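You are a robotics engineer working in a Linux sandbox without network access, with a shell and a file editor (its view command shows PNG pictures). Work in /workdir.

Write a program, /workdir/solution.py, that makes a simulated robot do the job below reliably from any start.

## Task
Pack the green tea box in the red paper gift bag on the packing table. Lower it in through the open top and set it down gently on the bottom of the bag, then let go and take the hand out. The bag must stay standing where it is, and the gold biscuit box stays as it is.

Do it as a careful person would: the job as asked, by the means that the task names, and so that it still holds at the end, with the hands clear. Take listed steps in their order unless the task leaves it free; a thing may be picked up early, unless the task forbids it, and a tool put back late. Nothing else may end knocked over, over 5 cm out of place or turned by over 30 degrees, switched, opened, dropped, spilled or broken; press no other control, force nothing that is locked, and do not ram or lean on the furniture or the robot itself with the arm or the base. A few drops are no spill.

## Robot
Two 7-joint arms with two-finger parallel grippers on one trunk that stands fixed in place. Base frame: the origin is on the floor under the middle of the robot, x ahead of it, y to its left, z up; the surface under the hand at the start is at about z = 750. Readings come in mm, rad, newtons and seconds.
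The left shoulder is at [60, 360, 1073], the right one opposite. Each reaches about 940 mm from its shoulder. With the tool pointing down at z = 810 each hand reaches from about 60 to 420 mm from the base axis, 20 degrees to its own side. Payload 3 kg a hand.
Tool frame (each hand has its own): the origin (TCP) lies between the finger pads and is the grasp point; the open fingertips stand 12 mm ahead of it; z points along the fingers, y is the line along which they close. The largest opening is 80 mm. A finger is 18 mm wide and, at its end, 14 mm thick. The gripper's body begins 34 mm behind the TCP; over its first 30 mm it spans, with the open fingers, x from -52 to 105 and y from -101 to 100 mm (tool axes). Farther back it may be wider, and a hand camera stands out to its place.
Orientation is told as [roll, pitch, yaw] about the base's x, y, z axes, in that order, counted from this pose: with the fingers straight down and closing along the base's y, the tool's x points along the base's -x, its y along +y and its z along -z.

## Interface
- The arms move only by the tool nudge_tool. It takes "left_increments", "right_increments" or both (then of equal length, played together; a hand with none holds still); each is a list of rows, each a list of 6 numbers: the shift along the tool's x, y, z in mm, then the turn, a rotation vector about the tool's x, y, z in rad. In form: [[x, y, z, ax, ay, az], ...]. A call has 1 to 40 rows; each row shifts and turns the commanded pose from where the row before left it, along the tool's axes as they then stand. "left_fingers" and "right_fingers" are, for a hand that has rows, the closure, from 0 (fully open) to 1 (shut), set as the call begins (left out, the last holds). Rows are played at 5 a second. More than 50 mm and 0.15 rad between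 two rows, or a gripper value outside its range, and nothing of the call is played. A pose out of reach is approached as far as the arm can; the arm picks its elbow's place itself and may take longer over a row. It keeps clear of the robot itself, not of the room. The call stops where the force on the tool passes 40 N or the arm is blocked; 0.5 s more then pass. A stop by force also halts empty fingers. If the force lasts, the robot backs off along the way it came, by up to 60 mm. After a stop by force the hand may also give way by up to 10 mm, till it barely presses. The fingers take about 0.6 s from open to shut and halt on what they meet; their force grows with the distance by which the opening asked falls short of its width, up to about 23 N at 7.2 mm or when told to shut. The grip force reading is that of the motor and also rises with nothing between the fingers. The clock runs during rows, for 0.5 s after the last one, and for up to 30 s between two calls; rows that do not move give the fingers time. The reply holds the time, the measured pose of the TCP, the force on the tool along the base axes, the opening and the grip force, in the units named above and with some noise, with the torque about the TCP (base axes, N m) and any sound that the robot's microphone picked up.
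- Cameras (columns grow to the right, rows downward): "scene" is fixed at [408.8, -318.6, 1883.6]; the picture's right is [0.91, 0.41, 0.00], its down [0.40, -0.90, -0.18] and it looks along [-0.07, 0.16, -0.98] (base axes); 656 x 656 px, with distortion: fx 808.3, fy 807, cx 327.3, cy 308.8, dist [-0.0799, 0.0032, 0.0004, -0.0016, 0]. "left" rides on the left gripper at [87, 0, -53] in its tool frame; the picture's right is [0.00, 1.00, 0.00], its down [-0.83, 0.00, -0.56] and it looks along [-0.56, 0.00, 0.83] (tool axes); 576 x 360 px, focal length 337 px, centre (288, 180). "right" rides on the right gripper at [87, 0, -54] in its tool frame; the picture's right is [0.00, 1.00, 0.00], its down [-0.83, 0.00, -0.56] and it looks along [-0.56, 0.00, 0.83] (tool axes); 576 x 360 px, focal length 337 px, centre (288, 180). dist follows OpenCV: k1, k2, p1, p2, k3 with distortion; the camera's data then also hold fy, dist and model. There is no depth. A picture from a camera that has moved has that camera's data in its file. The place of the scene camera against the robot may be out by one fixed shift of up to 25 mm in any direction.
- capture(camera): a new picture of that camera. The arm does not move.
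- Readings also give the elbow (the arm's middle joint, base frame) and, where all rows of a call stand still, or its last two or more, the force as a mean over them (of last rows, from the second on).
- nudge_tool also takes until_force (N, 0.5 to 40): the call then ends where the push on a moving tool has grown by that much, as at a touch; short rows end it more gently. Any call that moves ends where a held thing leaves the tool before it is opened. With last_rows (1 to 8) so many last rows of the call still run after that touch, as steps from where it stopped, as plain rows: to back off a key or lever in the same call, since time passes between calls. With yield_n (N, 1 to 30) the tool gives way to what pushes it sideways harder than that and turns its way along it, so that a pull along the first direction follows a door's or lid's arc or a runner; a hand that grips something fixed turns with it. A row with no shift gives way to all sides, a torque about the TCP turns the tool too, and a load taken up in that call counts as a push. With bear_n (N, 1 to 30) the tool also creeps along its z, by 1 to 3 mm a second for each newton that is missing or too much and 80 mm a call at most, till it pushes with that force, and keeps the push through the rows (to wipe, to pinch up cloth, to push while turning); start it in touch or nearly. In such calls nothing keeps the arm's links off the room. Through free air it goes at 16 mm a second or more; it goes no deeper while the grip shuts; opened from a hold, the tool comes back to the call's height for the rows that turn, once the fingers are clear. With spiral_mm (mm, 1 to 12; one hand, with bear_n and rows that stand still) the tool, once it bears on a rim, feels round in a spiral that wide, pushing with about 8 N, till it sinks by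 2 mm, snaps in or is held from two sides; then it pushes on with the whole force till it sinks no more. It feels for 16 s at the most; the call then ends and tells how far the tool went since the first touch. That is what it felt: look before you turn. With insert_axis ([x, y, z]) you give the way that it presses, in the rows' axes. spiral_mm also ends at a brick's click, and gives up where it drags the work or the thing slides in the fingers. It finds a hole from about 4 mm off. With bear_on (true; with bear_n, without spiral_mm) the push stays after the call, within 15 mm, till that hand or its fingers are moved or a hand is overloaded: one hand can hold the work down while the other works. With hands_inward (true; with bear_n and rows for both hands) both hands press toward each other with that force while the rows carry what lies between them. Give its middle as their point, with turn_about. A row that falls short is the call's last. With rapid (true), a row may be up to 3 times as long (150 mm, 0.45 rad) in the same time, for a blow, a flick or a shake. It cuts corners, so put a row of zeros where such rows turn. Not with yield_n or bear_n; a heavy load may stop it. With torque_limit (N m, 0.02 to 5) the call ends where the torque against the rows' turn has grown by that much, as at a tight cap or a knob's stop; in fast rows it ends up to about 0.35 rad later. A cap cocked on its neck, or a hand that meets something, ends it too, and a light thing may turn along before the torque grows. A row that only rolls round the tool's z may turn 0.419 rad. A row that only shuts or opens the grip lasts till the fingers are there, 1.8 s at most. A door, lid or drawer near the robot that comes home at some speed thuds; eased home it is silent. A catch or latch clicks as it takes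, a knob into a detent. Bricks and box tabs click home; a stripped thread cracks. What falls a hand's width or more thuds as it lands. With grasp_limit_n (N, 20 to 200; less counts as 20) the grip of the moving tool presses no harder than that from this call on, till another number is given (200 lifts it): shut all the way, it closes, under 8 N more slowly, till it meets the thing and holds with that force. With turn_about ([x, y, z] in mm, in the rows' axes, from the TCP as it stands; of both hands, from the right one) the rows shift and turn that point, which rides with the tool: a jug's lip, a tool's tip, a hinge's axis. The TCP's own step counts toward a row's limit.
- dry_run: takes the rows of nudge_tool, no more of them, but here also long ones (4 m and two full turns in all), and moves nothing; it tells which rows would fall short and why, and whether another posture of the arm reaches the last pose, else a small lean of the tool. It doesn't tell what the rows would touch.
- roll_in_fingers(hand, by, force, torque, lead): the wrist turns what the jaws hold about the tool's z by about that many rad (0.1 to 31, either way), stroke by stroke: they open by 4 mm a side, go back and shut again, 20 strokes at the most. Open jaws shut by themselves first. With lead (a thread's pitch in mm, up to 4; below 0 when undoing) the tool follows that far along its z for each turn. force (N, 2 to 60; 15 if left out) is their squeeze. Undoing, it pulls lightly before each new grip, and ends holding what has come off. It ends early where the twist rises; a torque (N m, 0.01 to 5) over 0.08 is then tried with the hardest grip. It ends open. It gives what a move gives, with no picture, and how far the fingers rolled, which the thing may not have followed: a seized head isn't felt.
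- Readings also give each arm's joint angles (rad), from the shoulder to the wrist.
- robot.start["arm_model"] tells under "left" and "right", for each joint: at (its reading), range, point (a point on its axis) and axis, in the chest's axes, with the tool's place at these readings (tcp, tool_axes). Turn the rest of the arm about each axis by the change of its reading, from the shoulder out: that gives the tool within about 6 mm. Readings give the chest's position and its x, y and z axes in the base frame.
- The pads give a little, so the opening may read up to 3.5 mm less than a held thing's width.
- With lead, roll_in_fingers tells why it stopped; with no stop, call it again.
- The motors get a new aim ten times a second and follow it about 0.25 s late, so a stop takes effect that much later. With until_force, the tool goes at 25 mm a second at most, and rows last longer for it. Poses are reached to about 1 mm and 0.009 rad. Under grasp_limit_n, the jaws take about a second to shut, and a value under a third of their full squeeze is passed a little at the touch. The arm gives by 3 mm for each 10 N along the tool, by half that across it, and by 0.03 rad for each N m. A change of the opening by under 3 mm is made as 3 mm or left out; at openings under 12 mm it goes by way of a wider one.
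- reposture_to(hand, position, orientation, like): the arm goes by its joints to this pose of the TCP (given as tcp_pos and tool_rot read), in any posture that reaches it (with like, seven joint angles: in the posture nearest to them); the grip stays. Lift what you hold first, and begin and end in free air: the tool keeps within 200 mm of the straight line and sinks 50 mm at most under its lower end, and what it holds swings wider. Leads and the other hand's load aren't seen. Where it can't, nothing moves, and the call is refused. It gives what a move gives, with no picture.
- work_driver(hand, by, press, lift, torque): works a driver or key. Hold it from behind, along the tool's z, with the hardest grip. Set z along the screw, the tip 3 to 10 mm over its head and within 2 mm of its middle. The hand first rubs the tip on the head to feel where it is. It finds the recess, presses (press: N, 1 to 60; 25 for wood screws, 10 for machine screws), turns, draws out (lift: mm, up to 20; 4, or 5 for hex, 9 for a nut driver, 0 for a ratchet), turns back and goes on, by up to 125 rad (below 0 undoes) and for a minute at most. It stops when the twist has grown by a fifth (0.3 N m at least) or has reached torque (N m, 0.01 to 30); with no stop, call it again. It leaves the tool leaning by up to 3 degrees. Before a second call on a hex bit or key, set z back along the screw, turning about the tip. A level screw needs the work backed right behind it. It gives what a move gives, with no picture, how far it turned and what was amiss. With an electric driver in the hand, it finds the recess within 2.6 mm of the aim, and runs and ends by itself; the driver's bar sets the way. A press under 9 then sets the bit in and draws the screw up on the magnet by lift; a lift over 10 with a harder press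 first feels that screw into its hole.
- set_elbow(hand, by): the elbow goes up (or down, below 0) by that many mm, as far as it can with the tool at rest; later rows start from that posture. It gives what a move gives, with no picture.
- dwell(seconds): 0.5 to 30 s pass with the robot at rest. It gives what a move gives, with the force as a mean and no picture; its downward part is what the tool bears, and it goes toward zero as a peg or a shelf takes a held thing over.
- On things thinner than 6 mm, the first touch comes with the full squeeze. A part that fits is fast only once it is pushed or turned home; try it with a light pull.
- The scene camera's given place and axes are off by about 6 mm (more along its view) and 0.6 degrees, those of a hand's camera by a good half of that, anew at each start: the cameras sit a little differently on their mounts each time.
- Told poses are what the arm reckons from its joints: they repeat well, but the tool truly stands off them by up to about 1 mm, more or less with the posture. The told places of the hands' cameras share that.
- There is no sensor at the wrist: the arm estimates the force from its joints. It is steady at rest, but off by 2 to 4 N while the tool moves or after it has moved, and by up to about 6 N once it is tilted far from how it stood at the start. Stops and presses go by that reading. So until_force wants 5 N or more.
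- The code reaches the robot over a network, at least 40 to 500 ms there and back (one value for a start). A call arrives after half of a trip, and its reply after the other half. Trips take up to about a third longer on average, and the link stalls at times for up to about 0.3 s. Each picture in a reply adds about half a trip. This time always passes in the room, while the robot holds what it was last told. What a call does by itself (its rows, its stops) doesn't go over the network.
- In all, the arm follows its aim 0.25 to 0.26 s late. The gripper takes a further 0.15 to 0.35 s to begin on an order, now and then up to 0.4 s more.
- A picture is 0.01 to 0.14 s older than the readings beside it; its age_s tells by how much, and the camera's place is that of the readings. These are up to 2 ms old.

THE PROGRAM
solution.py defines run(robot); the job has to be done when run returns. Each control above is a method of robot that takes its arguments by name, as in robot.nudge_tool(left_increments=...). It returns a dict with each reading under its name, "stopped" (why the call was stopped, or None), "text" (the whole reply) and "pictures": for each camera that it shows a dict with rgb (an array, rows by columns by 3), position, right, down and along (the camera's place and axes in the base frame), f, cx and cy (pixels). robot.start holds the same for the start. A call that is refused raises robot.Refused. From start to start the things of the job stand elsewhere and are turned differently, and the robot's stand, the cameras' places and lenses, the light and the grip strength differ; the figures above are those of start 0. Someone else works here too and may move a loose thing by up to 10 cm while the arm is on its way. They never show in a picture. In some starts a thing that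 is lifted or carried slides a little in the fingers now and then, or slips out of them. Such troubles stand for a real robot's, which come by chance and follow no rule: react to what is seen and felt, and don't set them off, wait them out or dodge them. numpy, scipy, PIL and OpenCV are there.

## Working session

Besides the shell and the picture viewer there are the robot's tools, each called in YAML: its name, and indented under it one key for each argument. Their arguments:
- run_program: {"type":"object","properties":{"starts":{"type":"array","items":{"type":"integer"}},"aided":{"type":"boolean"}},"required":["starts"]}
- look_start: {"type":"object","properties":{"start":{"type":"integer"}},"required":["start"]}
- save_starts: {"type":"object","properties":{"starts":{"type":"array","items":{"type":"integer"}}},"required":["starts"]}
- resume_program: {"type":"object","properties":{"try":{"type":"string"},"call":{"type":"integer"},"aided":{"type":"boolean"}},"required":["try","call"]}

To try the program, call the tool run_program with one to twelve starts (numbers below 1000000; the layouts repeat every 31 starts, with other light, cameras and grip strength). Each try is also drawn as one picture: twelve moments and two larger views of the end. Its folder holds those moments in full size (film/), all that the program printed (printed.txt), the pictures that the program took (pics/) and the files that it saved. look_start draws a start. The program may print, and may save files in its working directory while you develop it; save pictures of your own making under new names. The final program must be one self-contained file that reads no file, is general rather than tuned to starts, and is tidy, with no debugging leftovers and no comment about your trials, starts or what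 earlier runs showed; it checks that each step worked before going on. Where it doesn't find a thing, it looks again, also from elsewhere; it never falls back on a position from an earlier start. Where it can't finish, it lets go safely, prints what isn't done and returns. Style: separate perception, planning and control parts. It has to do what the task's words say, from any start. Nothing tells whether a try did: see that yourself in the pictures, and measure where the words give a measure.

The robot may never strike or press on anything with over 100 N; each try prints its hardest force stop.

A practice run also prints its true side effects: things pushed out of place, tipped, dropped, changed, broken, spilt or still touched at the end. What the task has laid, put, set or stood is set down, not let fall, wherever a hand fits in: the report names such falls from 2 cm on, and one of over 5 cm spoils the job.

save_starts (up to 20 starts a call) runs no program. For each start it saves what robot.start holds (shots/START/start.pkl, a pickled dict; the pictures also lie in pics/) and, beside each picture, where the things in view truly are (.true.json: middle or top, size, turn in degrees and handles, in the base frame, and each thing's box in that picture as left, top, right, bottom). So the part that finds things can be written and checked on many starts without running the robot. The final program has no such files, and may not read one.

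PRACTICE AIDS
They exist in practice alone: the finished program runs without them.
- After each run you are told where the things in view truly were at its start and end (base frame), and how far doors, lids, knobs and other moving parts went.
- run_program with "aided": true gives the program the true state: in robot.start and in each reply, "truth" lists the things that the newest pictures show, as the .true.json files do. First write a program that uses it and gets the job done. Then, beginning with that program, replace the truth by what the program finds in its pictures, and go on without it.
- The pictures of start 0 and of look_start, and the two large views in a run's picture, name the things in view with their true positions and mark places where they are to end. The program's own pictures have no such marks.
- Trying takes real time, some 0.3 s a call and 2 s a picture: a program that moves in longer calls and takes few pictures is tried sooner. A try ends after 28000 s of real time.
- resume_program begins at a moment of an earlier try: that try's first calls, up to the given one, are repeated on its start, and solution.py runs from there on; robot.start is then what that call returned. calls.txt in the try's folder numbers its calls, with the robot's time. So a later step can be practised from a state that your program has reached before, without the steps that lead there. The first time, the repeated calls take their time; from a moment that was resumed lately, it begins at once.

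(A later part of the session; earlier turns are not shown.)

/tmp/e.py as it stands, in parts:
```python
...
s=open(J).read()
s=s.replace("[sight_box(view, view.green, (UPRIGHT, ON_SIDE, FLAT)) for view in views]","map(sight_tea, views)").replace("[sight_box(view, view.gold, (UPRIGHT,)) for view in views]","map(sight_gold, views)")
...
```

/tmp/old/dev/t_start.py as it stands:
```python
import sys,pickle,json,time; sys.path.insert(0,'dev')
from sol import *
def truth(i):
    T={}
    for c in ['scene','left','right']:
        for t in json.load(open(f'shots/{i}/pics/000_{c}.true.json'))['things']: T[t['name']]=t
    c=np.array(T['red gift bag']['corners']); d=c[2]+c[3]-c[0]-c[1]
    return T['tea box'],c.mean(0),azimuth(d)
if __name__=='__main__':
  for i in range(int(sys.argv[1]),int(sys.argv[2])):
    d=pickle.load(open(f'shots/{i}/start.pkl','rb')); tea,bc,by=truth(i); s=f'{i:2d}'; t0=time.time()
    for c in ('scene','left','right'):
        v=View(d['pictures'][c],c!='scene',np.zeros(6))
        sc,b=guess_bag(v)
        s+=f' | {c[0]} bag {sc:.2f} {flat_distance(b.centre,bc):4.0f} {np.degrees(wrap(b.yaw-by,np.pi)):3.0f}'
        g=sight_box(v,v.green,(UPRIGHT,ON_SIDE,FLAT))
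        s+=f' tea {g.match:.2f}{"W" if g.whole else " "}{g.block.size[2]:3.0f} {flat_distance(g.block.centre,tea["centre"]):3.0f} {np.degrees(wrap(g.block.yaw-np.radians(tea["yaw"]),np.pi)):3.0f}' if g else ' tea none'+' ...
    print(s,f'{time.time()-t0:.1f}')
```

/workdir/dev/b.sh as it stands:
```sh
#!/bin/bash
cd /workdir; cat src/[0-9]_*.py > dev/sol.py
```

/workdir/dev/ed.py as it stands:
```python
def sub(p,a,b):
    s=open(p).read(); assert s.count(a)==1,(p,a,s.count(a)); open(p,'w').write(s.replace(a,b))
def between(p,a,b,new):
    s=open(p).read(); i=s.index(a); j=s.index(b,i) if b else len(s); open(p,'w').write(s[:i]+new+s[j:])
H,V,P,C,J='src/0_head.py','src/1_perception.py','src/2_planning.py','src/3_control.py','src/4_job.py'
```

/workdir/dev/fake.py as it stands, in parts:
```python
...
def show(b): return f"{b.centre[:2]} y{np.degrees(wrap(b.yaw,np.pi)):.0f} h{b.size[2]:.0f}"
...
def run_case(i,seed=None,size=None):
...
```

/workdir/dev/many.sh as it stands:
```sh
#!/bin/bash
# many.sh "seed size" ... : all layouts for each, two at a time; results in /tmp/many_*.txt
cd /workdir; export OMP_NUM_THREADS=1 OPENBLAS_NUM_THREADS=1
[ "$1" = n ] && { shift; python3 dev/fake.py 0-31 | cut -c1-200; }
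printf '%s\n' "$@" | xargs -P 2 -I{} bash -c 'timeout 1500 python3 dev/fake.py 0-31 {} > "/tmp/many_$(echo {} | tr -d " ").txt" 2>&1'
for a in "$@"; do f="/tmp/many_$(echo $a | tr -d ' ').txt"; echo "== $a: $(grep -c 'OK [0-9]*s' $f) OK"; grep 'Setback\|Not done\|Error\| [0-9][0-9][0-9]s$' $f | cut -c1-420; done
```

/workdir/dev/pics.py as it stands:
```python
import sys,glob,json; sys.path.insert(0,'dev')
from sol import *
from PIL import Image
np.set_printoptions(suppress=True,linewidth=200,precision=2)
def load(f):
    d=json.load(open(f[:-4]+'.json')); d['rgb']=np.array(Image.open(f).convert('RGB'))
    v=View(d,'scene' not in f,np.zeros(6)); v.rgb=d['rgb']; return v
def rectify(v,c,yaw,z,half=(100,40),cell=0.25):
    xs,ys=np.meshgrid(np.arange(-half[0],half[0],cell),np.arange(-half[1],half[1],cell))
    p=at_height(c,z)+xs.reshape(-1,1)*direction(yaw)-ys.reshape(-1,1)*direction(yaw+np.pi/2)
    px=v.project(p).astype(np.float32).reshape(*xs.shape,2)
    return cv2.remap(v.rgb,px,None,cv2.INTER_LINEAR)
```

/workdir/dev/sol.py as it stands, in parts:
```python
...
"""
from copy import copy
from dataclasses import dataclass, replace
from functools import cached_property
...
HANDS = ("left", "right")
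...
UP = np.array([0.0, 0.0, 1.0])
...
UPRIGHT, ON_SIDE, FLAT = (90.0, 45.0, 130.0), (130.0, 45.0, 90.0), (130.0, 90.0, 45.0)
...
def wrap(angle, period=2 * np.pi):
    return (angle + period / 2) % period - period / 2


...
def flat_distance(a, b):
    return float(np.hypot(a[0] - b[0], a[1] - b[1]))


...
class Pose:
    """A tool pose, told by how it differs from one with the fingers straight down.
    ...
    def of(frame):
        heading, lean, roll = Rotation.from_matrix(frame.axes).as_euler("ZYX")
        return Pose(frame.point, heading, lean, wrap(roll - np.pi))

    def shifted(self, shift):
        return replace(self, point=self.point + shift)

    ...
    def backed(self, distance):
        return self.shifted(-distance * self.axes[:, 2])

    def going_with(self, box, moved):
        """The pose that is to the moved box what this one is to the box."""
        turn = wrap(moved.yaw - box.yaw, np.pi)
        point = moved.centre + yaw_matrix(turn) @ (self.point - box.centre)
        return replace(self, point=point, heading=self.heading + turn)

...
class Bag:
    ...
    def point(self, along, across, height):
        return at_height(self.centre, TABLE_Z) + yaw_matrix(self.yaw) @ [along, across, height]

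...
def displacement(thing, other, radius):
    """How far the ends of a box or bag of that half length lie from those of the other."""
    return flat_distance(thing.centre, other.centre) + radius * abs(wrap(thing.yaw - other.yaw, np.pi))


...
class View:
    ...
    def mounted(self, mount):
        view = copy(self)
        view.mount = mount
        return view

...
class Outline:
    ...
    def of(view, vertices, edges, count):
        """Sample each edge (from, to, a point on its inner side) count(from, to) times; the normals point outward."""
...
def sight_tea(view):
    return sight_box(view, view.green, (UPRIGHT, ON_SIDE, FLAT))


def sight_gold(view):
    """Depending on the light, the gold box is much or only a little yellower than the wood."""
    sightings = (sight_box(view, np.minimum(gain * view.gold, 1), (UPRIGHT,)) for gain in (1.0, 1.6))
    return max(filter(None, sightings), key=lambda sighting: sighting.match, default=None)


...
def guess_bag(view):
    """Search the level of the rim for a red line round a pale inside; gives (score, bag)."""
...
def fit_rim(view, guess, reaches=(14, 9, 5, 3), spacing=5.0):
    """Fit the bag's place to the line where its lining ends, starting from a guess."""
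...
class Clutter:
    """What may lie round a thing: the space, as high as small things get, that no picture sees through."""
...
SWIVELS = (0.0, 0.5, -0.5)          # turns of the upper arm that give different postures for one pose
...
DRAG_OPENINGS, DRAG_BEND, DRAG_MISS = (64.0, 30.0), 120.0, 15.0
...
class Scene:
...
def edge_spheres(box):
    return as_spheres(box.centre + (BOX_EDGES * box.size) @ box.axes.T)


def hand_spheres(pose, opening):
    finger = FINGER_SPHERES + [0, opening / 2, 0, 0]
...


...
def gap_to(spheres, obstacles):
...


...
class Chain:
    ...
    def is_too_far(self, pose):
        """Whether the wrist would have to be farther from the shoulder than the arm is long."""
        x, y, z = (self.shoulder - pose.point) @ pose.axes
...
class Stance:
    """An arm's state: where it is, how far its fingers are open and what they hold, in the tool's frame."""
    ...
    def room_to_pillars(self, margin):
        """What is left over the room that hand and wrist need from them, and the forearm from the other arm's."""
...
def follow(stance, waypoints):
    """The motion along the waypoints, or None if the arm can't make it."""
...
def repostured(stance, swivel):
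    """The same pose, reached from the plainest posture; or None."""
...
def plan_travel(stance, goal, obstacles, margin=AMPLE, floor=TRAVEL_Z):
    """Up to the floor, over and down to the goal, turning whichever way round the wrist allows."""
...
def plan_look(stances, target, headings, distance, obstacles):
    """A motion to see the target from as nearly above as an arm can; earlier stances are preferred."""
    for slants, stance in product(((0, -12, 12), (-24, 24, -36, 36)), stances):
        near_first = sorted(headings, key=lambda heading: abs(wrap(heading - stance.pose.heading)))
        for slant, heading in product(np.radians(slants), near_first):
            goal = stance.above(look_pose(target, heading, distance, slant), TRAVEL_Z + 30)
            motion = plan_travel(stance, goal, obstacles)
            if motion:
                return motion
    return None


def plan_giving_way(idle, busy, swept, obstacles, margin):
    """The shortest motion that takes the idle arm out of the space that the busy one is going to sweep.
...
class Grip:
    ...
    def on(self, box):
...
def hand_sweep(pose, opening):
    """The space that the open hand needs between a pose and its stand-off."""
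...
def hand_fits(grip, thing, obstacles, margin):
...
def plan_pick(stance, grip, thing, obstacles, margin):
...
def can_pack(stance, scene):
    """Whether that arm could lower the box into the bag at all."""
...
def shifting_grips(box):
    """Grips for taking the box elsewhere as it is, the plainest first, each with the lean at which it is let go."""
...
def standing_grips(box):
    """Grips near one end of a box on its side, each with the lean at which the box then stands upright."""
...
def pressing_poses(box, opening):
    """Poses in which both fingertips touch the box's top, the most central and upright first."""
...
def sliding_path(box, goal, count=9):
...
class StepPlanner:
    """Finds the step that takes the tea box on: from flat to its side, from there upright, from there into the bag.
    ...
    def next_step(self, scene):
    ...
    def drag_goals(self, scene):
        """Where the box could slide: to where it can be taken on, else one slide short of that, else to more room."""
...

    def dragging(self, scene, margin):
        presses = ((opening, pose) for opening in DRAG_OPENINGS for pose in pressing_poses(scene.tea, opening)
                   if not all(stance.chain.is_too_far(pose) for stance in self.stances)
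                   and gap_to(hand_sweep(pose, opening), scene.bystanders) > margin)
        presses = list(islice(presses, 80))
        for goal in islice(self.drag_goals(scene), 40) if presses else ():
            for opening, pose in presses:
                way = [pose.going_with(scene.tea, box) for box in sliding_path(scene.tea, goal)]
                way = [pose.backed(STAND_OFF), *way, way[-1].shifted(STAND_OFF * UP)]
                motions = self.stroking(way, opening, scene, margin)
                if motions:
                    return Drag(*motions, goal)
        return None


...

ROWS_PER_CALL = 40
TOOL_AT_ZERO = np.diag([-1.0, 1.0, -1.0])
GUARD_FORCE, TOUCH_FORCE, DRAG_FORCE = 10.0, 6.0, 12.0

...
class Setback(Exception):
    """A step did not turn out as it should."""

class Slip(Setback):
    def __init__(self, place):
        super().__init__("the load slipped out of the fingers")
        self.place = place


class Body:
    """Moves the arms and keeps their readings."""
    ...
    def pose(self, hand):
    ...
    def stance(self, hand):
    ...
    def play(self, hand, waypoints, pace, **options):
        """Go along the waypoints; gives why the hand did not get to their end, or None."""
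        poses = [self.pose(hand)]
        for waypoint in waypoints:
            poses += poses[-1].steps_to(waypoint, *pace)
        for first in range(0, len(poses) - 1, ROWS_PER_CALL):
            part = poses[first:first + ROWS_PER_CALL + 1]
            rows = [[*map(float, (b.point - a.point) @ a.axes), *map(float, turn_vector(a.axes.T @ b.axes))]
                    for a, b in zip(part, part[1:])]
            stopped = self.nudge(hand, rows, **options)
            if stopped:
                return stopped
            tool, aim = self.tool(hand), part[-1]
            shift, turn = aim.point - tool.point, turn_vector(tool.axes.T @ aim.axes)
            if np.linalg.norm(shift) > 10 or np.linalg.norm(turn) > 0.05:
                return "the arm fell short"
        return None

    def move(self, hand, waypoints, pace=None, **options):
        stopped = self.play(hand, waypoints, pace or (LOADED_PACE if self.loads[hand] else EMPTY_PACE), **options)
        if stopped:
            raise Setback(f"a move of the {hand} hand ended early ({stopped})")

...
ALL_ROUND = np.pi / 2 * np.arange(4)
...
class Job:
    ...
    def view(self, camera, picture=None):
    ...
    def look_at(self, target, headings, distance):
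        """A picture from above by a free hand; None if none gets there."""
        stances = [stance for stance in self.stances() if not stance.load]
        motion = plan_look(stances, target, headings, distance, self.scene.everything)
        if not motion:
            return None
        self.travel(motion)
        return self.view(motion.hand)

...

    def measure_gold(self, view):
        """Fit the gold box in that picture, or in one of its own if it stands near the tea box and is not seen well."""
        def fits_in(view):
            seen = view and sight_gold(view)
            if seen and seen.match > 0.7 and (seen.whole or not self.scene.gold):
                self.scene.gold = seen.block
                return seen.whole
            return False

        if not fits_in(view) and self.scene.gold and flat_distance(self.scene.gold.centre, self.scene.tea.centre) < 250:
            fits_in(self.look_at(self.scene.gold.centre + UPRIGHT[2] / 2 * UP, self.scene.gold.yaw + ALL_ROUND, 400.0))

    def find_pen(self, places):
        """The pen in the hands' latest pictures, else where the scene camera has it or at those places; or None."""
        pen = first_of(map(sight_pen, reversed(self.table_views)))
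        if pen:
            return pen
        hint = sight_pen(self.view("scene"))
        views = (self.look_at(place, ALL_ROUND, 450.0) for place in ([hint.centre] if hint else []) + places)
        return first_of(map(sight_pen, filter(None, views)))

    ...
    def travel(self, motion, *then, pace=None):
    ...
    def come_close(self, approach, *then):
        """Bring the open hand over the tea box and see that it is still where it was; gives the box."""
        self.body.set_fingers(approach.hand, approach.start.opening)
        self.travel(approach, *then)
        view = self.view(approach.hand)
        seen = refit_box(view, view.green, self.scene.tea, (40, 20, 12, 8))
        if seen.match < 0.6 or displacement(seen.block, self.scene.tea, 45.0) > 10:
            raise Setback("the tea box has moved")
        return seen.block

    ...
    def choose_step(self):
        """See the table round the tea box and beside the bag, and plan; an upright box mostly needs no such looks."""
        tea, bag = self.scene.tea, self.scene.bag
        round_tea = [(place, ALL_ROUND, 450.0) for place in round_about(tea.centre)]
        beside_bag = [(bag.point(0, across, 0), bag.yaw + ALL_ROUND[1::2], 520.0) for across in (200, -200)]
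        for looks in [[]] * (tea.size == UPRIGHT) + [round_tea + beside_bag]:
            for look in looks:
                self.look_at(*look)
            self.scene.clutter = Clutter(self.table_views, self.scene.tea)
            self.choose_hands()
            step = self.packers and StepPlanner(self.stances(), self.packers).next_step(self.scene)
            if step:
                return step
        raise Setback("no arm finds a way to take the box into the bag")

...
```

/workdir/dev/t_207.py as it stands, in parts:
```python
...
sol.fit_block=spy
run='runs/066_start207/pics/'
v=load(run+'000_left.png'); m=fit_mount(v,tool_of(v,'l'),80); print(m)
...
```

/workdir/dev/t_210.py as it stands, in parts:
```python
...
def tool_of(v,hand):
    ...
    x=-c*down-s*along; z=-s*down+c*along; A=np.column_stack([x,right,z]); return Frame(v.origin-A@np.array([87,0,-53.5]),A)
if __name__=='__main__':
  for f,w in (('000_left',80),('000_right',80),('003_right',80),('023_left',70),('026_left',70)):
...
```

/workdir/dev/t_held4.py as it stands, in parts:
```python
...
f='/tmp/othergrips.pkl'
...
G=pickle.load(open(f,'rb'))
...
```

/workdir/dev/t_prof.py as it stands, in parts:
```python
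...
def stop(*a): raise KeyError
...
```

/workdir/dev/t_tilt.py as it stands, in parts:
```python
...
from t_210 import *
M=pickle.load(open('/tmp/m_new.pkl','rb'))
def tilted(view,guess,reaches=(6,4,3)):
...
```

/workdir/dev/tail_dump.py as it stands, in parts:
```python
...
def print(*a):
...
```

View /workdir/dev/m.png

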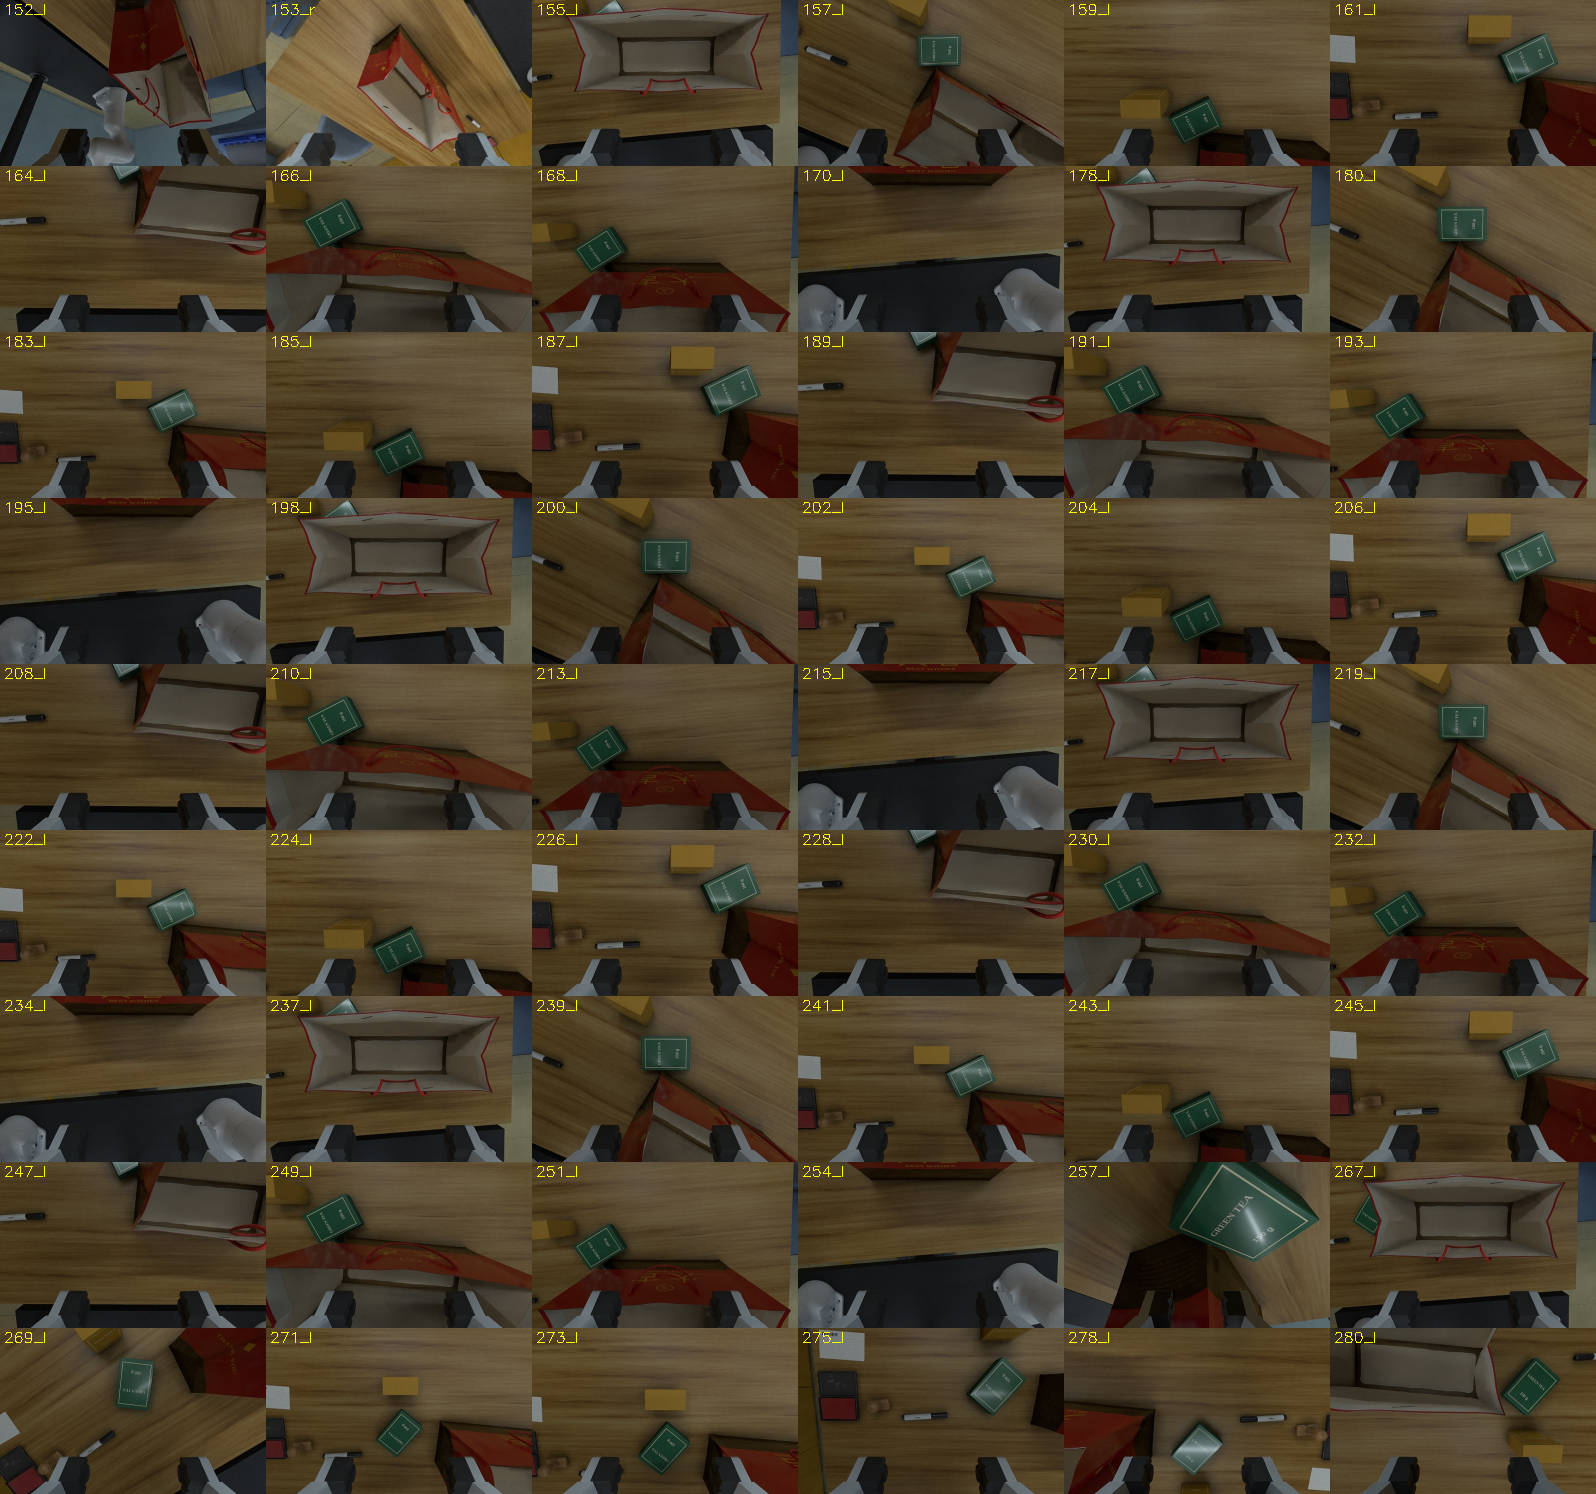

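```bash
cd /workdir && cat > dev/t_wedge.py <<'E'
import sys,glob,pickle,time; sys.path.insert(0,'dev')
from t_210 import *
import sol
np.set_printoptions(precision=0)
M=pickle.load(open('/tmp/m_new.pkl','rb'))
d=pickle.load(open(f'shots/{207%31}/start.pkl','rb'))
class R: start=d
B=Body(R)
def setup(run,a,b):
    fs=[f for f in sorted(glob.glob(f'runs/{run}/pics/*_left.png')) if a<=int(f.split('/')[-1][:3])<=b]
    vs=[load(f).mounted(M[207,'left']) for f in fs]
    bag=fit_rim(vs[0],guess_bag(vs[0])[1]).bag; tea=sight_tea(vs[1]).block; gold=sight_gold(vs[2]).block
    sc=Scene(bag,tea,gold,Clutter(vs,tea))
    l=repostured(replace(B.stance('left'),pose=Pose.of(tool_of(vs[-1],0))),0.0) or B.stance('left')
    pres=[l,B.stance('right')]; st=pres+[s for s in (repostured(p,w) for p in pres for w in SWIVELS) if s]
    return sc,st,StepPlanner(st,[h for h in HANDS if can_pack(B.stance(h),sc)])
CASES=[('066_start207',174,191),('067_start207',178,195),('067_start207',198,215),('067_start207',217,234),('067_start207',237,254)]
if __name__=='__main__':
  for c in CASES:
    sc,st,P=setup(*c); tea=sc.tea
    print(sc.bag.centre,round(np.degrees(sc.bag.yaw),1),tea.centre,round(np.degrees(tea.yaw),1),'gaps',np.array([gap_to(edge_spheres(tea),[o]) for o in sc.bystanders]),len(st))
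    t=time.time(); G=list(islice(P.drag_goals(sc),40)); print('  goals',len(G),[(*g.centre[:2].astype(int).tolist(),round(np.degrees(g.yaw))) for g in G[:8]])
    r=P.next_step(sc); print('  ',r and (type(r).__name__,r.after.centre,round(np.degrees(r.after.yaw)),round(gap_to(r.stroke.spheres,sc.bystanders))),round(time.time()-t))
E
python dev/t_wedge.py
```

```text
[ 500.  -86. 1046.] -95.2 [638. 103. 772.] 116.2 gaps [-1. 32. 29.] 8
  goals 40 [(550, 270, 146), (550, 300, 146), (550, 240, 146), (550, 270, 146), (520, 270, 146), (550, 300, 146), (550, 240, 146), (550, 240, 176)]
   ('Drag', array([550., 270., 772.]), 146, -7) 8
[ 501.  -86. 1046.] -95.2 [638. 103. 772.] 116.2 gaps [-2. 32. 26.] 8
  goals 40 [(550, 270, 146), (550, 300, 146), (550, 240, 146), (550, 270, 146), (520, 270, 146), (550, 300, 146), (550, 240, 146), (550, 240, 176)]
   ('Drag', array([550., 270., 772.]), 146, -7) 8
[ 500.  -86. 1046.] -95.2 [638. 103. 772.] 116.3 gaps [-2. 32. 29.] 8
  goals 40 [(550, 270, 146), (550, 300, 146), (550, 240, 146), (550, 270, 146), (520, 270, 146), (550, 300, 146), (550, 240, 146), (550, 240, 176)]
   ('Drag', array([550., 270., 772.]), 146, -7) 8
[ 500.  -87. 1046.] -95.2 [638. 103. 772.] 116.3 gaps [-1. 32. 26.] 8
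  goals 40 [(550, 270, 146), (550, 300, 146), (550, 240, 146), (550, 270, 146), (520, 270, 146), (550, 300, 146), (550, 240, 146), (550, 240, 176)]
   ('Drag', array([550., 270., 772.]), 146, -7) 8
[ 500.  -86. 1046.] -95.2 [638. 103. 772.] 116.2 gaps [-1. 32. 29.] 8
  goals 40 [(550, 270, 146), (550, 300, 146), (550, 240, 146), (550, 270, 146), (520, 270, 146), (550, 300, 146), (550, 240, 146), (550, 240, 176)]
   ('Drag', array([550., 270., 772.]), 146, -7) 9
```

```bash
cd /workdir && cat > dev/t_wedge2.py <<'E'
from t_wedge import *
from collections import Counter
sc,st,P=setup(*CASES[0]); tea=sc.tea
G=list(islice(P.drag_goals(sc),40))
margin=1
pr=[(o,p) for o in DRAG_OPENINGS for p in pressing_poses(tea,o) if not all(s.chain.is_too_far(p) for s in st) and gap_to(hand_sweep(p,o),sc.bystanders)>margin]
for o,p in pr:
    C=Counter(); best=-99
    for g in G:
        way=[p.going_with(tea,b) for b in sliding_path(tea,g)]; way=[p.backed(85),*way,way[-1].shifted(85*UP)]
        S=[replace(s,opening=o) for s in st if not any(map(s.chain.is_too_far,way))]
        if not S: C['far']+=1; continue
        if gap_to(np.vstack([hand_spheres(q,o) for q in way]),sc.bystanders)<margin: C['hand']+=1; continue
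        ch=S[0].chain; tr=repostured(Stance(ch,way[0],ch.rest),0.0)
        if not tr: C['trial0']+=1; continue
        if not follow(tr,way[1:]): C['trial1']+=1; continue
        A=[plan_travel(s,way[0],sc.everything,margin) for s in S]; A=[a for a in A if a]
        if not A: C['appr']+=1; continue
        Ms=[follow(a.end,way[1:]) for a in A]; Ms=[m for m in Ms if m]
        if not Ms: C['follow']+=1; continue
        best=max(best,max(gap_to(m.spheres,sc.bystanders) for m in Ms)); C['clear']+=1
    print(o,round(np.degrees(wrap(p.heading))),round(np.degrees(p.lean)),(p.point-tea.centre)@tea.axes,dict(C),round(best))
E
cd dev && sed -i 's/^from t_wedge import/import sys; sys.path.insert(0,"dev")\nfrom t_wedge import/' t_wedge2.py; cd ..; python dev/t_wedge2.py
```

```text
64.0 26 30 [ 0.  2. 37.] {'hand': 39, 'far': 1} -99
64.0 86 30 [-2.  1. 37.] {'hand': 39, 'far': 1} -99
64.0 -94 -30 [-2.  1. 37.] {'hand': 39, 'far': 1} -99
64.0 -34 45 [-2. -1. 37.] {'far': 40} -99
64.0 146 -45 [-2. -1. 37.] {'far': 40} -99
64.0 26 15 [ -0. -16.  36.] {'hand': 39, 'far': 1} -99
64.0 86 15 [35.  3. 36.] {'hand': 40} -99
64.0 -34 15 [-35.   3.  36.] {'hand': 40} -99
64.0 -34 30 [-38.   1.  37.] {'far': 32, 'hand': 8} -99
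30.0 26 30 [ 0.  2. 37.] {'hand': 39, 'far': 1} -99
30.0 86 30 [-2.  1. 37.] {'hand': 39, 'far': 1} -99
30.0 -94 -30 [-2.  1. 37.] {'hand': 39, 'far': 1} -99
30.0 -34 45 [-2. -1. 37.] {'far': 40} -99
30.0 146 -45 [-2. -1. 37.] {'far': 40} -99
30.0 26 15 [ -0. -16.  36.] {'hand': 39, 'far': 1} -99
30.0 -4 15 [43.  5. 36.] {'hand': 40} -99
30.0 86 15 [35.  3. 36.] {'hand': 40} -99
30.0 176 -15 [43.  5. 36.] {'hand': 40} -99
30.0 -34 15 [-35.   3.  36.] {'hand': 40} -99
30.0 -4 15 [-37.   5.  36.] {'hand': 39, 'appr': 1} -99
30.0 56 15 [-43.   5.  36.] {'hand': 40} -99
30.0 -124 -15 [-43.   5.  36.] {'hand': 40} -99
30.0 -34 30 [-38.   1.  37.] {'far': 32, 'hand': 8} -99
30.0 -4 30 [-39.   2.  37.] {'far': 40} -99
30.0 -124 -30 [-41.   2.  37.] {'hand': 39, 'far': 1} -99
30.0 -4 30 [41. 24. 37.] {'hand': 39, 'far': 1} -99
30.0 176 -30 [41. 24. 37.] {'hand': 39, 'far': 1} -99
30.0 -4 30 [-39.  24.  37.] {'hand': 39, 'far': 1} -99
30.0 -4 15 [-37. -17.  36.] {'hand': 39, 'far': 1} -99
30.0 56 15 [-43. -17.  36.] {'hand': 39, 'far': 1} -99
30.0 -124 -15 [-43. -17.  36.] {'hand': 39, 'far': 1} -99
30.0 -4 30 [-39. -20.  37.] {'far': 40} -99
30.0 -124 -30 [-41. -20.  37.] {'hand': 39, 'far': 1} -99
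30.0 176 -30 [-39. -20.  37.] {'far': 40} -99
```

```bash
cd /workdir && python - <<'E'
import sys; sys.path.insert(0,'dev')
from ed import *
sub(P,'''    def dragging(self, scene, margin):
''','''    def drag_ends(self, scene):
        """The best goals, and then places on the way to them, from which the hand can go on with another hold."""
        goals, same_goals = tee(islice(self.drag_goals(scene), 40))
        yield from goals
        paths = [sliding_path(scene.tea, goal) for goal in islice(same_goals, 0, None, 3)]
        stops = (path[eighths] for eighths, path in product((5, 3, 2), paths))
        yield from (stop for stop in stops if flat_distance(stop.centre, scene.tea.centre) > 30.0)

    def dragging(self, scene, margin):
''')
sub(P,"for goal in islice(self.drag_goals(scene), 40) if presses else ():","for goal in self.drag_ends(scene) if presses else ():")
between(J,"    def measure_gold(self, view):","    def find_pen(",'''    def note_gold(self, view):
        """Fit the gold box in that picture, if there is one; gives whether all of it was seen."""
        seen = view and sight_gold(view)
        if not seen or seen.match < 0.7:
            return False
        if seen.whole or not self.scene.gold:
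            self.scene.gold = seen.block
        return seen.whole

    def measure_gold(self, view):
        """Fit the gold box in that picture, or in one of its own if it stands near the tea box and is not seen well."""
        if not self.note_gold(view) and self.scene.gold:
            gold = self.scene.gold
            if flat_distance(gold.centre, self.scene.tea.centre) < 250:
                self.note_gold(self.look_at(gold.centre + UPRIGHT[2] / 2 * UP, gold.yaw + ALL_ROUND, 400.0))

''')
sub(J,'''                self.look_at(*look)
''','''                view = self.look_at(*look)
                if not self.scene.gold:
                    self.measure_gold(view)
''')
sub(J,"if seen.match < 0.6 or displacement(seen.block","if seen.match < 0.45 or displacement(seen.block")
E
bash dev/b.sh; python dev/t_wedge.py | grep -v goals | tail -4; time bash dev/many.sh n "1 f" "2 f"
```

```text
[ 500.  -87. 1046.] -95.2 [638. 103. 772.] 116.3 gaps [-1. 32. 26.] 8
   ('Drag', array([550., 270., 772.]), 146, -7) 11
[ 500.  -86. 1046.] -95.2 [638. 103. 772.] 116.2 gaps [-1. 32. 29.] 8
   ('Drag', array([550., 270., 772.]), 146, -7) 11
 0 [333. -70.] y-90 h130: Pack r ln22 o28 w70 g32 0s | OK 1s
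 1 [813. 361.] y45 h130: rep0.6 | Pack l ln22 o28 w70 g39 0s | OK 1s
 2 [ 479. -167.] y-75 h130: Move r ln-50 o18 w70 g39 1s | (up20 d110) | Pack r ln22 o28 w70 g61 0s | OK 2s
 3 [629. 339.] y38 h130: Pack l ln22 o28 w70 g34 0s | OK 1s
 4 [454. -18.] y-41 h130: Pack r ln22 o28 w70 g37 0s | OK 1s
 5 [559. 332.] y30 h130: Pack l ln22 o28 w70 g23 0s | OK 1s
 6 [746.  35.] y-29 h130: Move r ln-20 o0 w70 g32 0s | (up20 d136) | Pack r ln22 o28 w70 g75 0s | OK 1s
 7 [378. 330.] y-90 h130: Pack r ln22 o28 w70 g17 0s | OK 1s
 8 [397. -20.] y-90 h130: Pack r ln22 o28 w70 g28 0s | OK 1s
 9 [638. 140.] y-45 h130: Move r ln0 o0 w70 g87 1s | (up20 d77) | Pack r ln22 o28 w70 g27 0s | OK 2s
10 [731. 359.] y-70 h130: Pack l ln22 o28 w70 g17 0s | OK 1s
11 [ 453. -154.] y70 h130: Move r ln-35 o18 w70 g15 1s | (up20 d105) | Pack r ln22 o28 w70 g65 0s | OK 1s
12 [470. -90.] y86 h130: Move r ln-20 o18 w54 g1 1s | (up20 d117) | Pack r ln22 o28 w70 g50 0s | OK 2s
13 [634.  85.] y37 h130: Pack r ln22 o28 w70 g36 0s | OK 1s
14 [480.  -5.] y32 h130: Pack r ln22 o28 w70 g68 0s | OK 1s
15 [582.  55.] y-56 h130: Pack r ln22 o28 w70 g83 0s | OK 1s
16 [584. 335.] y15 h130: Pack l ln22 o28 w54 g12 0s | OK 1s
17 [589. -96.] y69 h130: Move r ln-20 o18 w70 g13 1s | (up20 d77) | Pack r ln22 o28 w70 g54 0s | rep0.1 | OK 2s
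18 [567.  50.] y-25 h130: Pack r ln22 o28 w70 g52 0s | OK 1s
19 [493. 326.] y-70 h130: Move l ln-35 o0 w70 g39 1s | (up20 d34) | Pack l ln22 o28 w70 g24 0s | OK 1s
20 [ 319. -120.] y-90 h130: Pack r ln22 o28 w70 g40 0s | rep0.3 | OK 1s
21 [566. 319.] y16 h130: Pack l ln22 o28 w70 g60 0s | OK 1s
22 [632.   4.] y43 h130: Pack r ln22 o28 w70 g28 0s | OK 1s
23 [591. 124.] y88 h130: Pack r ln22 o28 w70 g51 0s | OK 1s
24 [515. 140.] y67 h130: Move l ln20 o0 w54 g9 1s | (up20 d150) | Pack r ln22 o28 w70 g43 0s | OK 2s
25 [356. 330.] y-90 h130: Pack r ln22 o28 w70 g27 1s | OK 1s
26 [331. -70.] y-90 h130: Pack r ln22 o28 w70 g32 0s | OK 1s
27 [ 314. -120.] y-90 h130: Pack r ln22 o28 w70 g46 1s | rep0.2 | OK 1s
28 [538. 642.] y-83 h130: Pack l ln22 o28 w70 g21 0s | OK 1s
29 [593. -32.] y65 h130: Pack r ln22 o28 w70 g21 0s | rep0.3 | OK 1s
30 [524. -60.] y-26 h130: Move r ln0 o-35 w70 g13 1s | (up20 d45) | Pack r ln22 o28 w70 g15 0s | OK 1s
Still running in the background as job /tmp/bash_jobs.1000/88732037b31e (pid 20796).
```

```bash
cd /workdir; cut -c1-260 /tmp/many_1f.txt | tail -12; cut -c1-260 /tmp/many_2f.txt | tail -5; ps aux | grep fake.py | head -3
```

```text
20 [ 285. -153.] y-35 h45: Drag l g13 1s ln-15 [340. -90.] y-5 h45 | Tip l g31 0s | rep1.4 | Move r ln-35 o45 w70 g17 1s | (up20 d62) | Pack r ln22 o28 w70 g84 0s | OK 3s
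21 [404. 232.] y-25 h45: Drag l g12 1s ln30 [550. 300.] y-25 h45 | Tip l g49 0s | Move l ln-35 o45 w70 g40 1s | (up20 d74) | Pack l ln22 o28 w70 g64 0s | OK 4s
22 [709.  70.] y33 h45: Drag l g91 2s ln15 [640. 120.] y3 h45 | Tip l g31 0s | Move l ln35 o-45 w70 g17 1s | (up20 d160) | Pack r ln22 o28 w70 g62 0s | rep2.9 | OK 4s
23 [533. -33.] y74 h45: Drag r g16 2s ln-30 [340. -60.] y-46 h45 | Tip l g16 0s | Move r ln-45 o45 w70 g54 1s | (up20 d64) | Pack r ln22 o28 w70 g53 0s | OK 4s
24 [468. 189.] y64 h45: Drag r g18 3s ln-30 [340.  90.] y4 h45 | Drag r g25 3s ln15 [370.  60.] y2 h45 | Tip r g40 0s | Move r ln-35 o45 w70 g35 1s | (up20 d17) | Pack r ln22 o28 w70 g45 0s | OK 8s
25 [330. 182.] y72 h45: Drag r g15 2s ln15 [310. 270.] y-78 h45 | Setback: no arm finds a way to take the box into the bag. | Setback: no arm finds a way to take the box into the bag. | Not done: the tea box is not packed in the bag. 9s
   short
26 [360. -88.] y17 h45: Drag r g20 1s ln-30 [340.   0.] y-13 h45 | Tip l g28 0s | Move r ln0 o0 w70 g12 1s | (up20 d44) | Move r ln-45 o45 w70 g28 1s | (up20 d33) | Pack r ln22 o28 w70 g59 1s | Setback: a move of the right hand ended early (the arm fell short)
27 [289. -77.] y5 h45: Drag r g20 1s ln15 [340.   0.] y-25 h45 | Tip l g21 0s | Move r ln-20 o35 w70 g29 1s | (up20 d51) | Move r ln-45 o45 w70 g22 1s | (up20 d36) | Pack r ln22 o28 w70 g76 0s | OK 5s
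28 [639. 658.] y-22 h45: Drag l g56 9s ln15 [700. 600.] y-22 h45 | Drag l g52 6s ln15 [610. 660.] y7 h45 | Drag l g30 9s ln15 [700. 600.] y34 h45 | Drag l g60 9s ln15 [670. 660.] y63 h45 | Tip l g22 0s | rep2.3 | Move l ln0 o0 w70 g69 1s | (up20 d53) | Move l 
29 [646. -32.] y-2 h45: Tip l g15 1s | Move l ln-35 o45 w70 g7 1s | (up20 d46) | Pack r ln22 o28 w70 g43 0s | OK 2s
30 [505. -41.] y-17 h45: Drag r g27 1s ln15 [340. -30.] y-17 h45 | rep0.5 | Tip l g32 0s | Move r ln0 o0 w70 g46 1s | (up20 d55) | Move l ln-45 o45 w70 g46 4s | (up20 d52) | Pack r ln22 o28 w70 g13 0s | OK 7s
   short
 1 [815. 331.] y38 h45: rep0.6 | rep2.5 | Setback: no arm finds a way to take the box into the bag. | Setback: a move of the left hand ended early (the arm fell short). | Not done: the tea box is not packed in the bag. 2s
 2 [391. -48.] y-48 h45: Drag l g47 1s ln15 [ 340. -120.] y-18 h45 | rep0.8 | Tip l g37 0s | rep0.8 | Move r ln-45 o45 w70 g20 1s | (up20 d38) | Pack r ln22 o28 w70 g72 0s | OK 4s
 3 [576. 209.] y-4 h45: Drag l g21 1s ln30 [580. 300.] y-4 h45 | Drag l g46 3s ln15 [640. 480.] y-5 h45 | Tip l g30 1s | Move l ln-55 o45 w70 g25 3s | (up150 d114) | Pack l ln22 o28 w70 g80 0s | OK 9s
 4 [498.   1.] y-71 h45: Tip l g42 1s | Move r ln35 o-45 w70 g25 2s | (up20 d79) | Pack r ln22 o28 w70 g25 1s | rep2.1 | OK 3s
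agent    20811  0.0  0.0   3660  2420 ?        S    03:16   0:00 xargs -P 2 -I{} bash -c timeout 1500 python3 dev/fake.py 0-31 {} > "/tmp/many_$(echo {} | tr -d " ").txt" 2>&1
agent    20813  0.0  0.1   5260  4200 ?        S    03:16   0:00 bash -c timeout 1500 python3 dev/fake.py 0-31 2 f > "/tmp/many_$(echo 2 f | tr -d " ").txt" 2>&1
agent    20818  0.0  0.0   7696  3216 ?        S    03:16   0:00 timeout 1500 python3 dev/fake.py 0-31 2 f
```

```bash
cd /workdir && kill -- -$(cat /tmp/bash_jobs.1000/88732037b31e/pid); pkill -f fake.py; grep -c 'OK [0-9]*s' /tmp/many_1f.txt; grep -B1 'Setback\|Not done' /tmp/many_1f.txt | cut -c1-330
cat > /tmp/one.py <<'E'
import sys; sys.path.insert(0,'/workdir/dev')
import fake
class L(list):
    def append(s,x): print('  ',x,flush=True); super().append(x)
fake.OUT=L()
fake.run_case(int(sys.argv[1]),int(sys.argv[2]),{'f':fake.FLAT,'s':fake.ON_SIDE,'u':fake.UPRIGHT}[sys.argv[3]])
E
timeout 150 python /tmp/one.py 5 2 f | cut -c1-200
```

```text
28
 0 [ 316. -243.] y35 h45: Drag l g14 2s ln-15 [340. -30.] y-25 h45 | Tip l g32 1s | rep0.8 | Move r ln-45 o45 w70 g31 1s | (up20 d26) | Pack r ln22 o28 w70 g72 0s | OK 4s
 1 [959. 332.] y-34 h45: rep0.6 | Setback: no arm finds a way to take the box into the bag. | Setback: no arm finds a way to take the box into the bag. | Not done: the tea box is not packed in the bag. 3s
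--
 6 [739.   8.] y28 h45: Drag l g13 1s ln-15 [670. 120.] y-2 h45 | Tip l g31 1s | Move r ln-35 o45 w70 g22 3s | rep2.9 | (up20 d225) | Pack r ln22 o28 w70 g41 0s | OK 6s
 7 [318. 205.] y-65 h45: Drag r g15 2s ln-15 [310. 120.] y85 h45 | Setback: no arm finds a way to take the box into the bag. | Setback: no arm finds a way to take the box into the bag. | Not done: the tea box is not packed in the bag. 7s
--
24 [468. 189.] y64 h45: Drag r g18 3s ln-30 [340.  90.] y4 h45 | Drag r g25 3s ln15 [370.  60.] y2 h45 | Tip r g40 0s | Move r ln-35 o45 w70 g35 1s | (up20 d17) | Pack r ln22 o28 w70 g45 0s | OK 8s
25 [330. 182.] y72 h45: Drag r g15 2s ln15 [310. 270.] y-78 h45 | Setback: no arm finds a way to take the box into the bag. | Setback: no arm finds a way to take the box into the bag. | Not done: the tea box is not packed in the bag. 9s
   short
26 [360. -88.] y17 h45: Drag r g20 1s ln-30 [340.   0.] y-13 h45 | Tip l g28 0s | Move r ln0 o0 w70 g12 1s | (up20 d44) | Move r ln-45 o45 w70 g28 1s | (up20 d33) | Pack r ln22 o28 w70 g59 1s | Setback: a move of the right hand ended early (the arm fell short). | Pack r ln22 o28 w70 g59 0s | OK 6s
   Drag l g23 1s ln30 [670. 450.] y8 h45
   Tip l g26 0s
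   Move l ln0 o0 w70 g48 1s
   (up20 d120)
```

```bash
cd /workdir && cat > /tmp/one2.py <<'E'
import sys,time,faulthandler; sys.path.insert(0,'/workdir/dev')
import fake,sol,numpy as np
for name in ('standing_up','shifting','dragging','tipping'):
    def wrapf(name,f):
        def g(self,scene,margin):
            t=time.time(); r=f(self,scene,margin)
            if margin!=17 or time.time()-t>3: print('    ',name,margin,fake.show(scene.tea),bool(r),round(time.time()-t),flush=True)
            return r
        return g
    setattr(sol.StepPlanner,name,wrapf(name,getattr(sol.StepPlanner,name)))
class L(list):
    def append(s,x): print('  ',x,flush=True); super().append(x)
fake.OUT=L()
fake.run_case(int(sys.argv[1]),int(sys.argv[2]),{'f':fake.FLAT,'s':fake.ON_SIDE,'u':fake.UPRIGHT}[sys.argv[3]])
E
timeout 100 python /tmp/one2.py 5 2 f | cut -c1-200
```

```text
     tipping 12.0 [520. 328.] y38 h45 False 0
     tipping 6.0 [520. 328.] y38 h45 False 0
     dragging 12.0 [520. 328.] y38 h45 True 1
   Drag l g23 1s ln30 [670. 450.] y8 h45
     tipping 12.0 [672. 455.] y6 h45 True 0
   Tip l g26 0s
     standing_up 12.0 [663. 534.] y6 h90 False 0
     standing_up 6.0 [663. 534.] y6 h90 False 0
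     shifting 12.0 [663. 534.] y6 h90 True 0
   Move l ln0 o0 w70 g48 1s
   (up20 d120)
     standing_up 12.0 [700. 420.] y6 h90 False 0
     standing_up 6.0 [700. 420.] y6 h90 False 0
     standing_up 17.0 [700. 420.] y-84 h90 False 11
     standing_up 17.0 [730. 420.] y-84 h90 False 7
     standing_up 17.0 [730. 390.] y-84 h90 False 8
     standing_up 17.0 [700. 450.] y51 h90 False 4
     standing_up 17.0 [700. 450.] y-39 h90 False 7
     standing_up 17.0 [670. 420.] y-84 h90 False 8
     standing_up 17.0 [730. 450.] y51 h90 False 3
     standing_up 17.0 [700. 390.] y-84 h90 False 7
     standing_up 17.0 [670. 450.] y51 h90 False 4
     standing_up 17.0 [700. 450.] y-84 h90 False 8
     standing_up 17.0 [730. 360.] y-39 h90 False 6
     standing_up 17.0 [730. 450.] y-84 h90 False 8
     standing_up 17.0 [670. 450.] y-84 h90 False 8
```

```bash
cd /workdir && cat > /tmp/one3.py <<'E'
import sys,time; sys.path.insert(0,'/workdir/dev')
import fake,sol,numpy as np
from sol import *
np.set_printoptions(precision=2)
f=sol.StepPlanner.next_step; N=[0]
def g(self,sc):
    N[0]+=1
    if N[0]<4: return f(self,sc)
    print(fake.show(sc.tea),[s.chain.hand for s in self.packing_stances])
    for s in self.stances:
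        print(s.chain.hand,s.pose.point.round(),round(np.degrees(wrap(s.pose.heading))),round(np.degrees(s.pose.lean)),s.joints,round(s.room_to_pillars(12)),round(gap_to(s.spheres,sc.everything)),
          sum(bool(plan_pick(s,gr,sc.tea,sc.bystanders,12)) for gr,_ in standing_grips(sc.tea)),sum(bool(plan_pick(s,gr,sc.tea,sc.bystanders,12)) for gr,_ in shifting_grips(sc.tea)[:20]))
    print([hand_fits(gr,sc.tea,sc.bystanders,12) for gr,_ in standing_grips(sc.tea)]); sys.exit()
sol.StepPlanner.next_step=g
fake.run_case(5,2,fake.FLAT)
E
timeout 100 python /tmp/one3.py | cut -c1-200
```

```text
[700. 420.] y6 h90 ['left', 'right', 'right', 'right', 'right']
left [ 245.  -36. 1184.] -3 -26 [-0.39  1.11  2.26  2.24 -1.2   1.92 -1.21] 115 203 0 7
right [ 379. -338. 1326.] 150 0 [ 0.26 -0.66 -0.11  2.02 -0.07  1.78  0.68] 163 251 0 0
right [ 379. -338. 1326.] 150 0 [-0.09 -0.66  0.09  2.02  0.06  1.78  0.52] 163 251 0 0
right [ 379. -338. 1326.] 150 0 [-0.61 -0.74  0.37  2.01  0.26  1.83  0.26] 163 246 0 0
right [ 379. -338. 1326.] 150 0 [ 0.4  -0.67 -0.19  2.02 -0.12  1.79  0.74] 163 250 0 0
[np.True_, np.True_, np.True_, np.True_, np.True_, np.True_, np.True_, np.True_, np.True_, np.True_, np.True_, np.True_, np.True_, np.True_, np.True_, np.True_]
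```

```bash
cd /workdir && python - <<'E'
import sys; sys.path.insert(0,'dev')
from ed import *
sub(P,'''    """A motion to see the target from as nearly above as an arm can; earlier stances are preferred."""
''','''    """A motion to see the target from as nearly above as an arm can; earlier stances are preferred.

    It ends where the arm can change to a plain posture, lest it be left too twisted to go on.
    """
''')
sub(P,'''            if motion:
                return motion
    return None


def plan_giving_way''','''            if motion and any(repostured(motion.end, swivel) for swivel in SWIVELS):
                return motion
    return None


def plan_giving_way''')
sub(J,"+ [round_tea + beside_bag]:","+ [beside_bag + round_tea]:")
sub(C,'''class Slip(Setback):''','''class Shortfall(Setback):
    """An arm met nothing, but did not get as far as it was told."""


class Slip(Setback):''')
sub(C,'''ROWS_PER_CALL = 40
''','''ROWS_PER_CALL = 40
FELL_SHORT = "the arm fell short"
''')
sub(C,'''                return "the arm fell short"''','''                return FELL_SHORT''')
sub(C,'''            raise Setback(f"a move of the {hand} hand ended early ({stopped})")''','''            raise (Shortfall if stopped == FELL_SHORT else Setback)(f"the {hand} hand's move ended early ({stopped})")''')
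sub(J,'''        self.travel(motion)
        return self.view(motion.hand)''','''        with suppress(Shortfall):
            self.travel(motion)
        return self.view(motion.hand)''')
sub(H,"from copy import copy\n","from contextlib import suppress\nfrom copy import copy\n")
E
sed -i 's/timeout 1500/timeout 500/' dev/many.sh; bash dev/b.sh; time bash dev/many.sh n "1 f" "2 f" | grep -v '^ *[0-9]* [^|]*| OK [0-9]s$' | cut -c1-400
```

```text
 2 [ 479. -167.] y-75 h130: Move r ln-50 o18 w70 g39 1s | (up20 d110) | Pack r ln22 o28 w70 g61 0s | OK 2s
 6 [746.  35.] y-29 h130: Move r ln-20 o0 w70 g32 0s | (up20 d136) | Pack r ln22 o28 w70 g75 0s | OK 1s
 9 [638. 140.] y-45 h130: Move r ln0 o0 w70 g87 1s | (up20 d77) | Pack r ln22 o28 w70 g27 0s | OK 1s
11 [ 453. -154.] y70 h130: Move r ln-35 o18 w70 g15 1s | (up20 d105) | Pack r ln22 o28 w70 g65 0s | OK 1s
12 [470. -90.] y86 h130: Move r ln-20 o18 w54 g1 1s | (up20 d117) | Pack r ln22 o28 w70 g50 0s | OK 2s
17 [589. -96.] y69 h130: Move r ln-20 o18 w70 g13 1s | (up20 d77) | Pack r ln22 o28 w70 g54 0s | rep0.1 | OK 2s
19 [493. 326.] y-70 h130: Move l ln-35 o0 w70 g39 1s | (up20 d34) | Pack l ln22 o28 w70 g24 0s | OK 1s
20 [ 319. -120.] y-90 h130: Pack r ln22 o28 w70 g40 0s | rep0.3 | OK 1s
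24 [515. 140.] y67 h130: Move l ln20 o0 w54 g9 1s | (up20 d150) | Pack r ln22 o28 w70 g43 0s | OK 2s
27 [ 314. -120.] y-90 h130: Pack r ln22 o28 w70 g46 0s | rep0.2 | OK 1s
29 [593. -32.] y65 h130: Pack r ln22 o28 w70 g21 0s | rep0.3 | OK 1s
30 [524. -60.] y-26 h130: Move r ln0 o-35 w70 g13 0s | (up20 d45) | Pack r ln22 o28 w70 g15 0s | OK 1s
== 1 f: 28 OK
 1 [959. 332.] y-34 h45: Setback: no arm finds a way to take the box into the bag. | Setback: no arm finds a way to take the box into the bag. | Not done: the tea box is not packed in the bag. 3s
 7 [318. 205.] y-65 h45: Drag r g15 2s ln-15 [310. 120.] y85 h45 | Setback: no arm finds a way to take the box into the bag. | Setback: no arm finds a way to take the box into the bag. | Not done: the tea box is not packed in the bag. 7s
25 [330. 182.] y72 h45: Drag r g15 2s ln15 [310. 270.] y-78 h45 | Setback: no arm finds a way to take the box into the bag. | Setback: no arm finds a way to take the box into the bag. | Not done: the tea box is not packed in the bag. 10s
== 2 f: 30 OK
10 [654. 255.] y37 h45: Drag l g3 28s ln-30 [730. 210.] y7 h45 | rep0.9 | Setback: no arm finds a way to take the box into the bag. | Setback: no arm finds a way to take the box into the bag. | Not done: the tea box is not packed in the bag. 35s
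real	4m24.928s
user	7m23.216s
sys	0m11.366s
```

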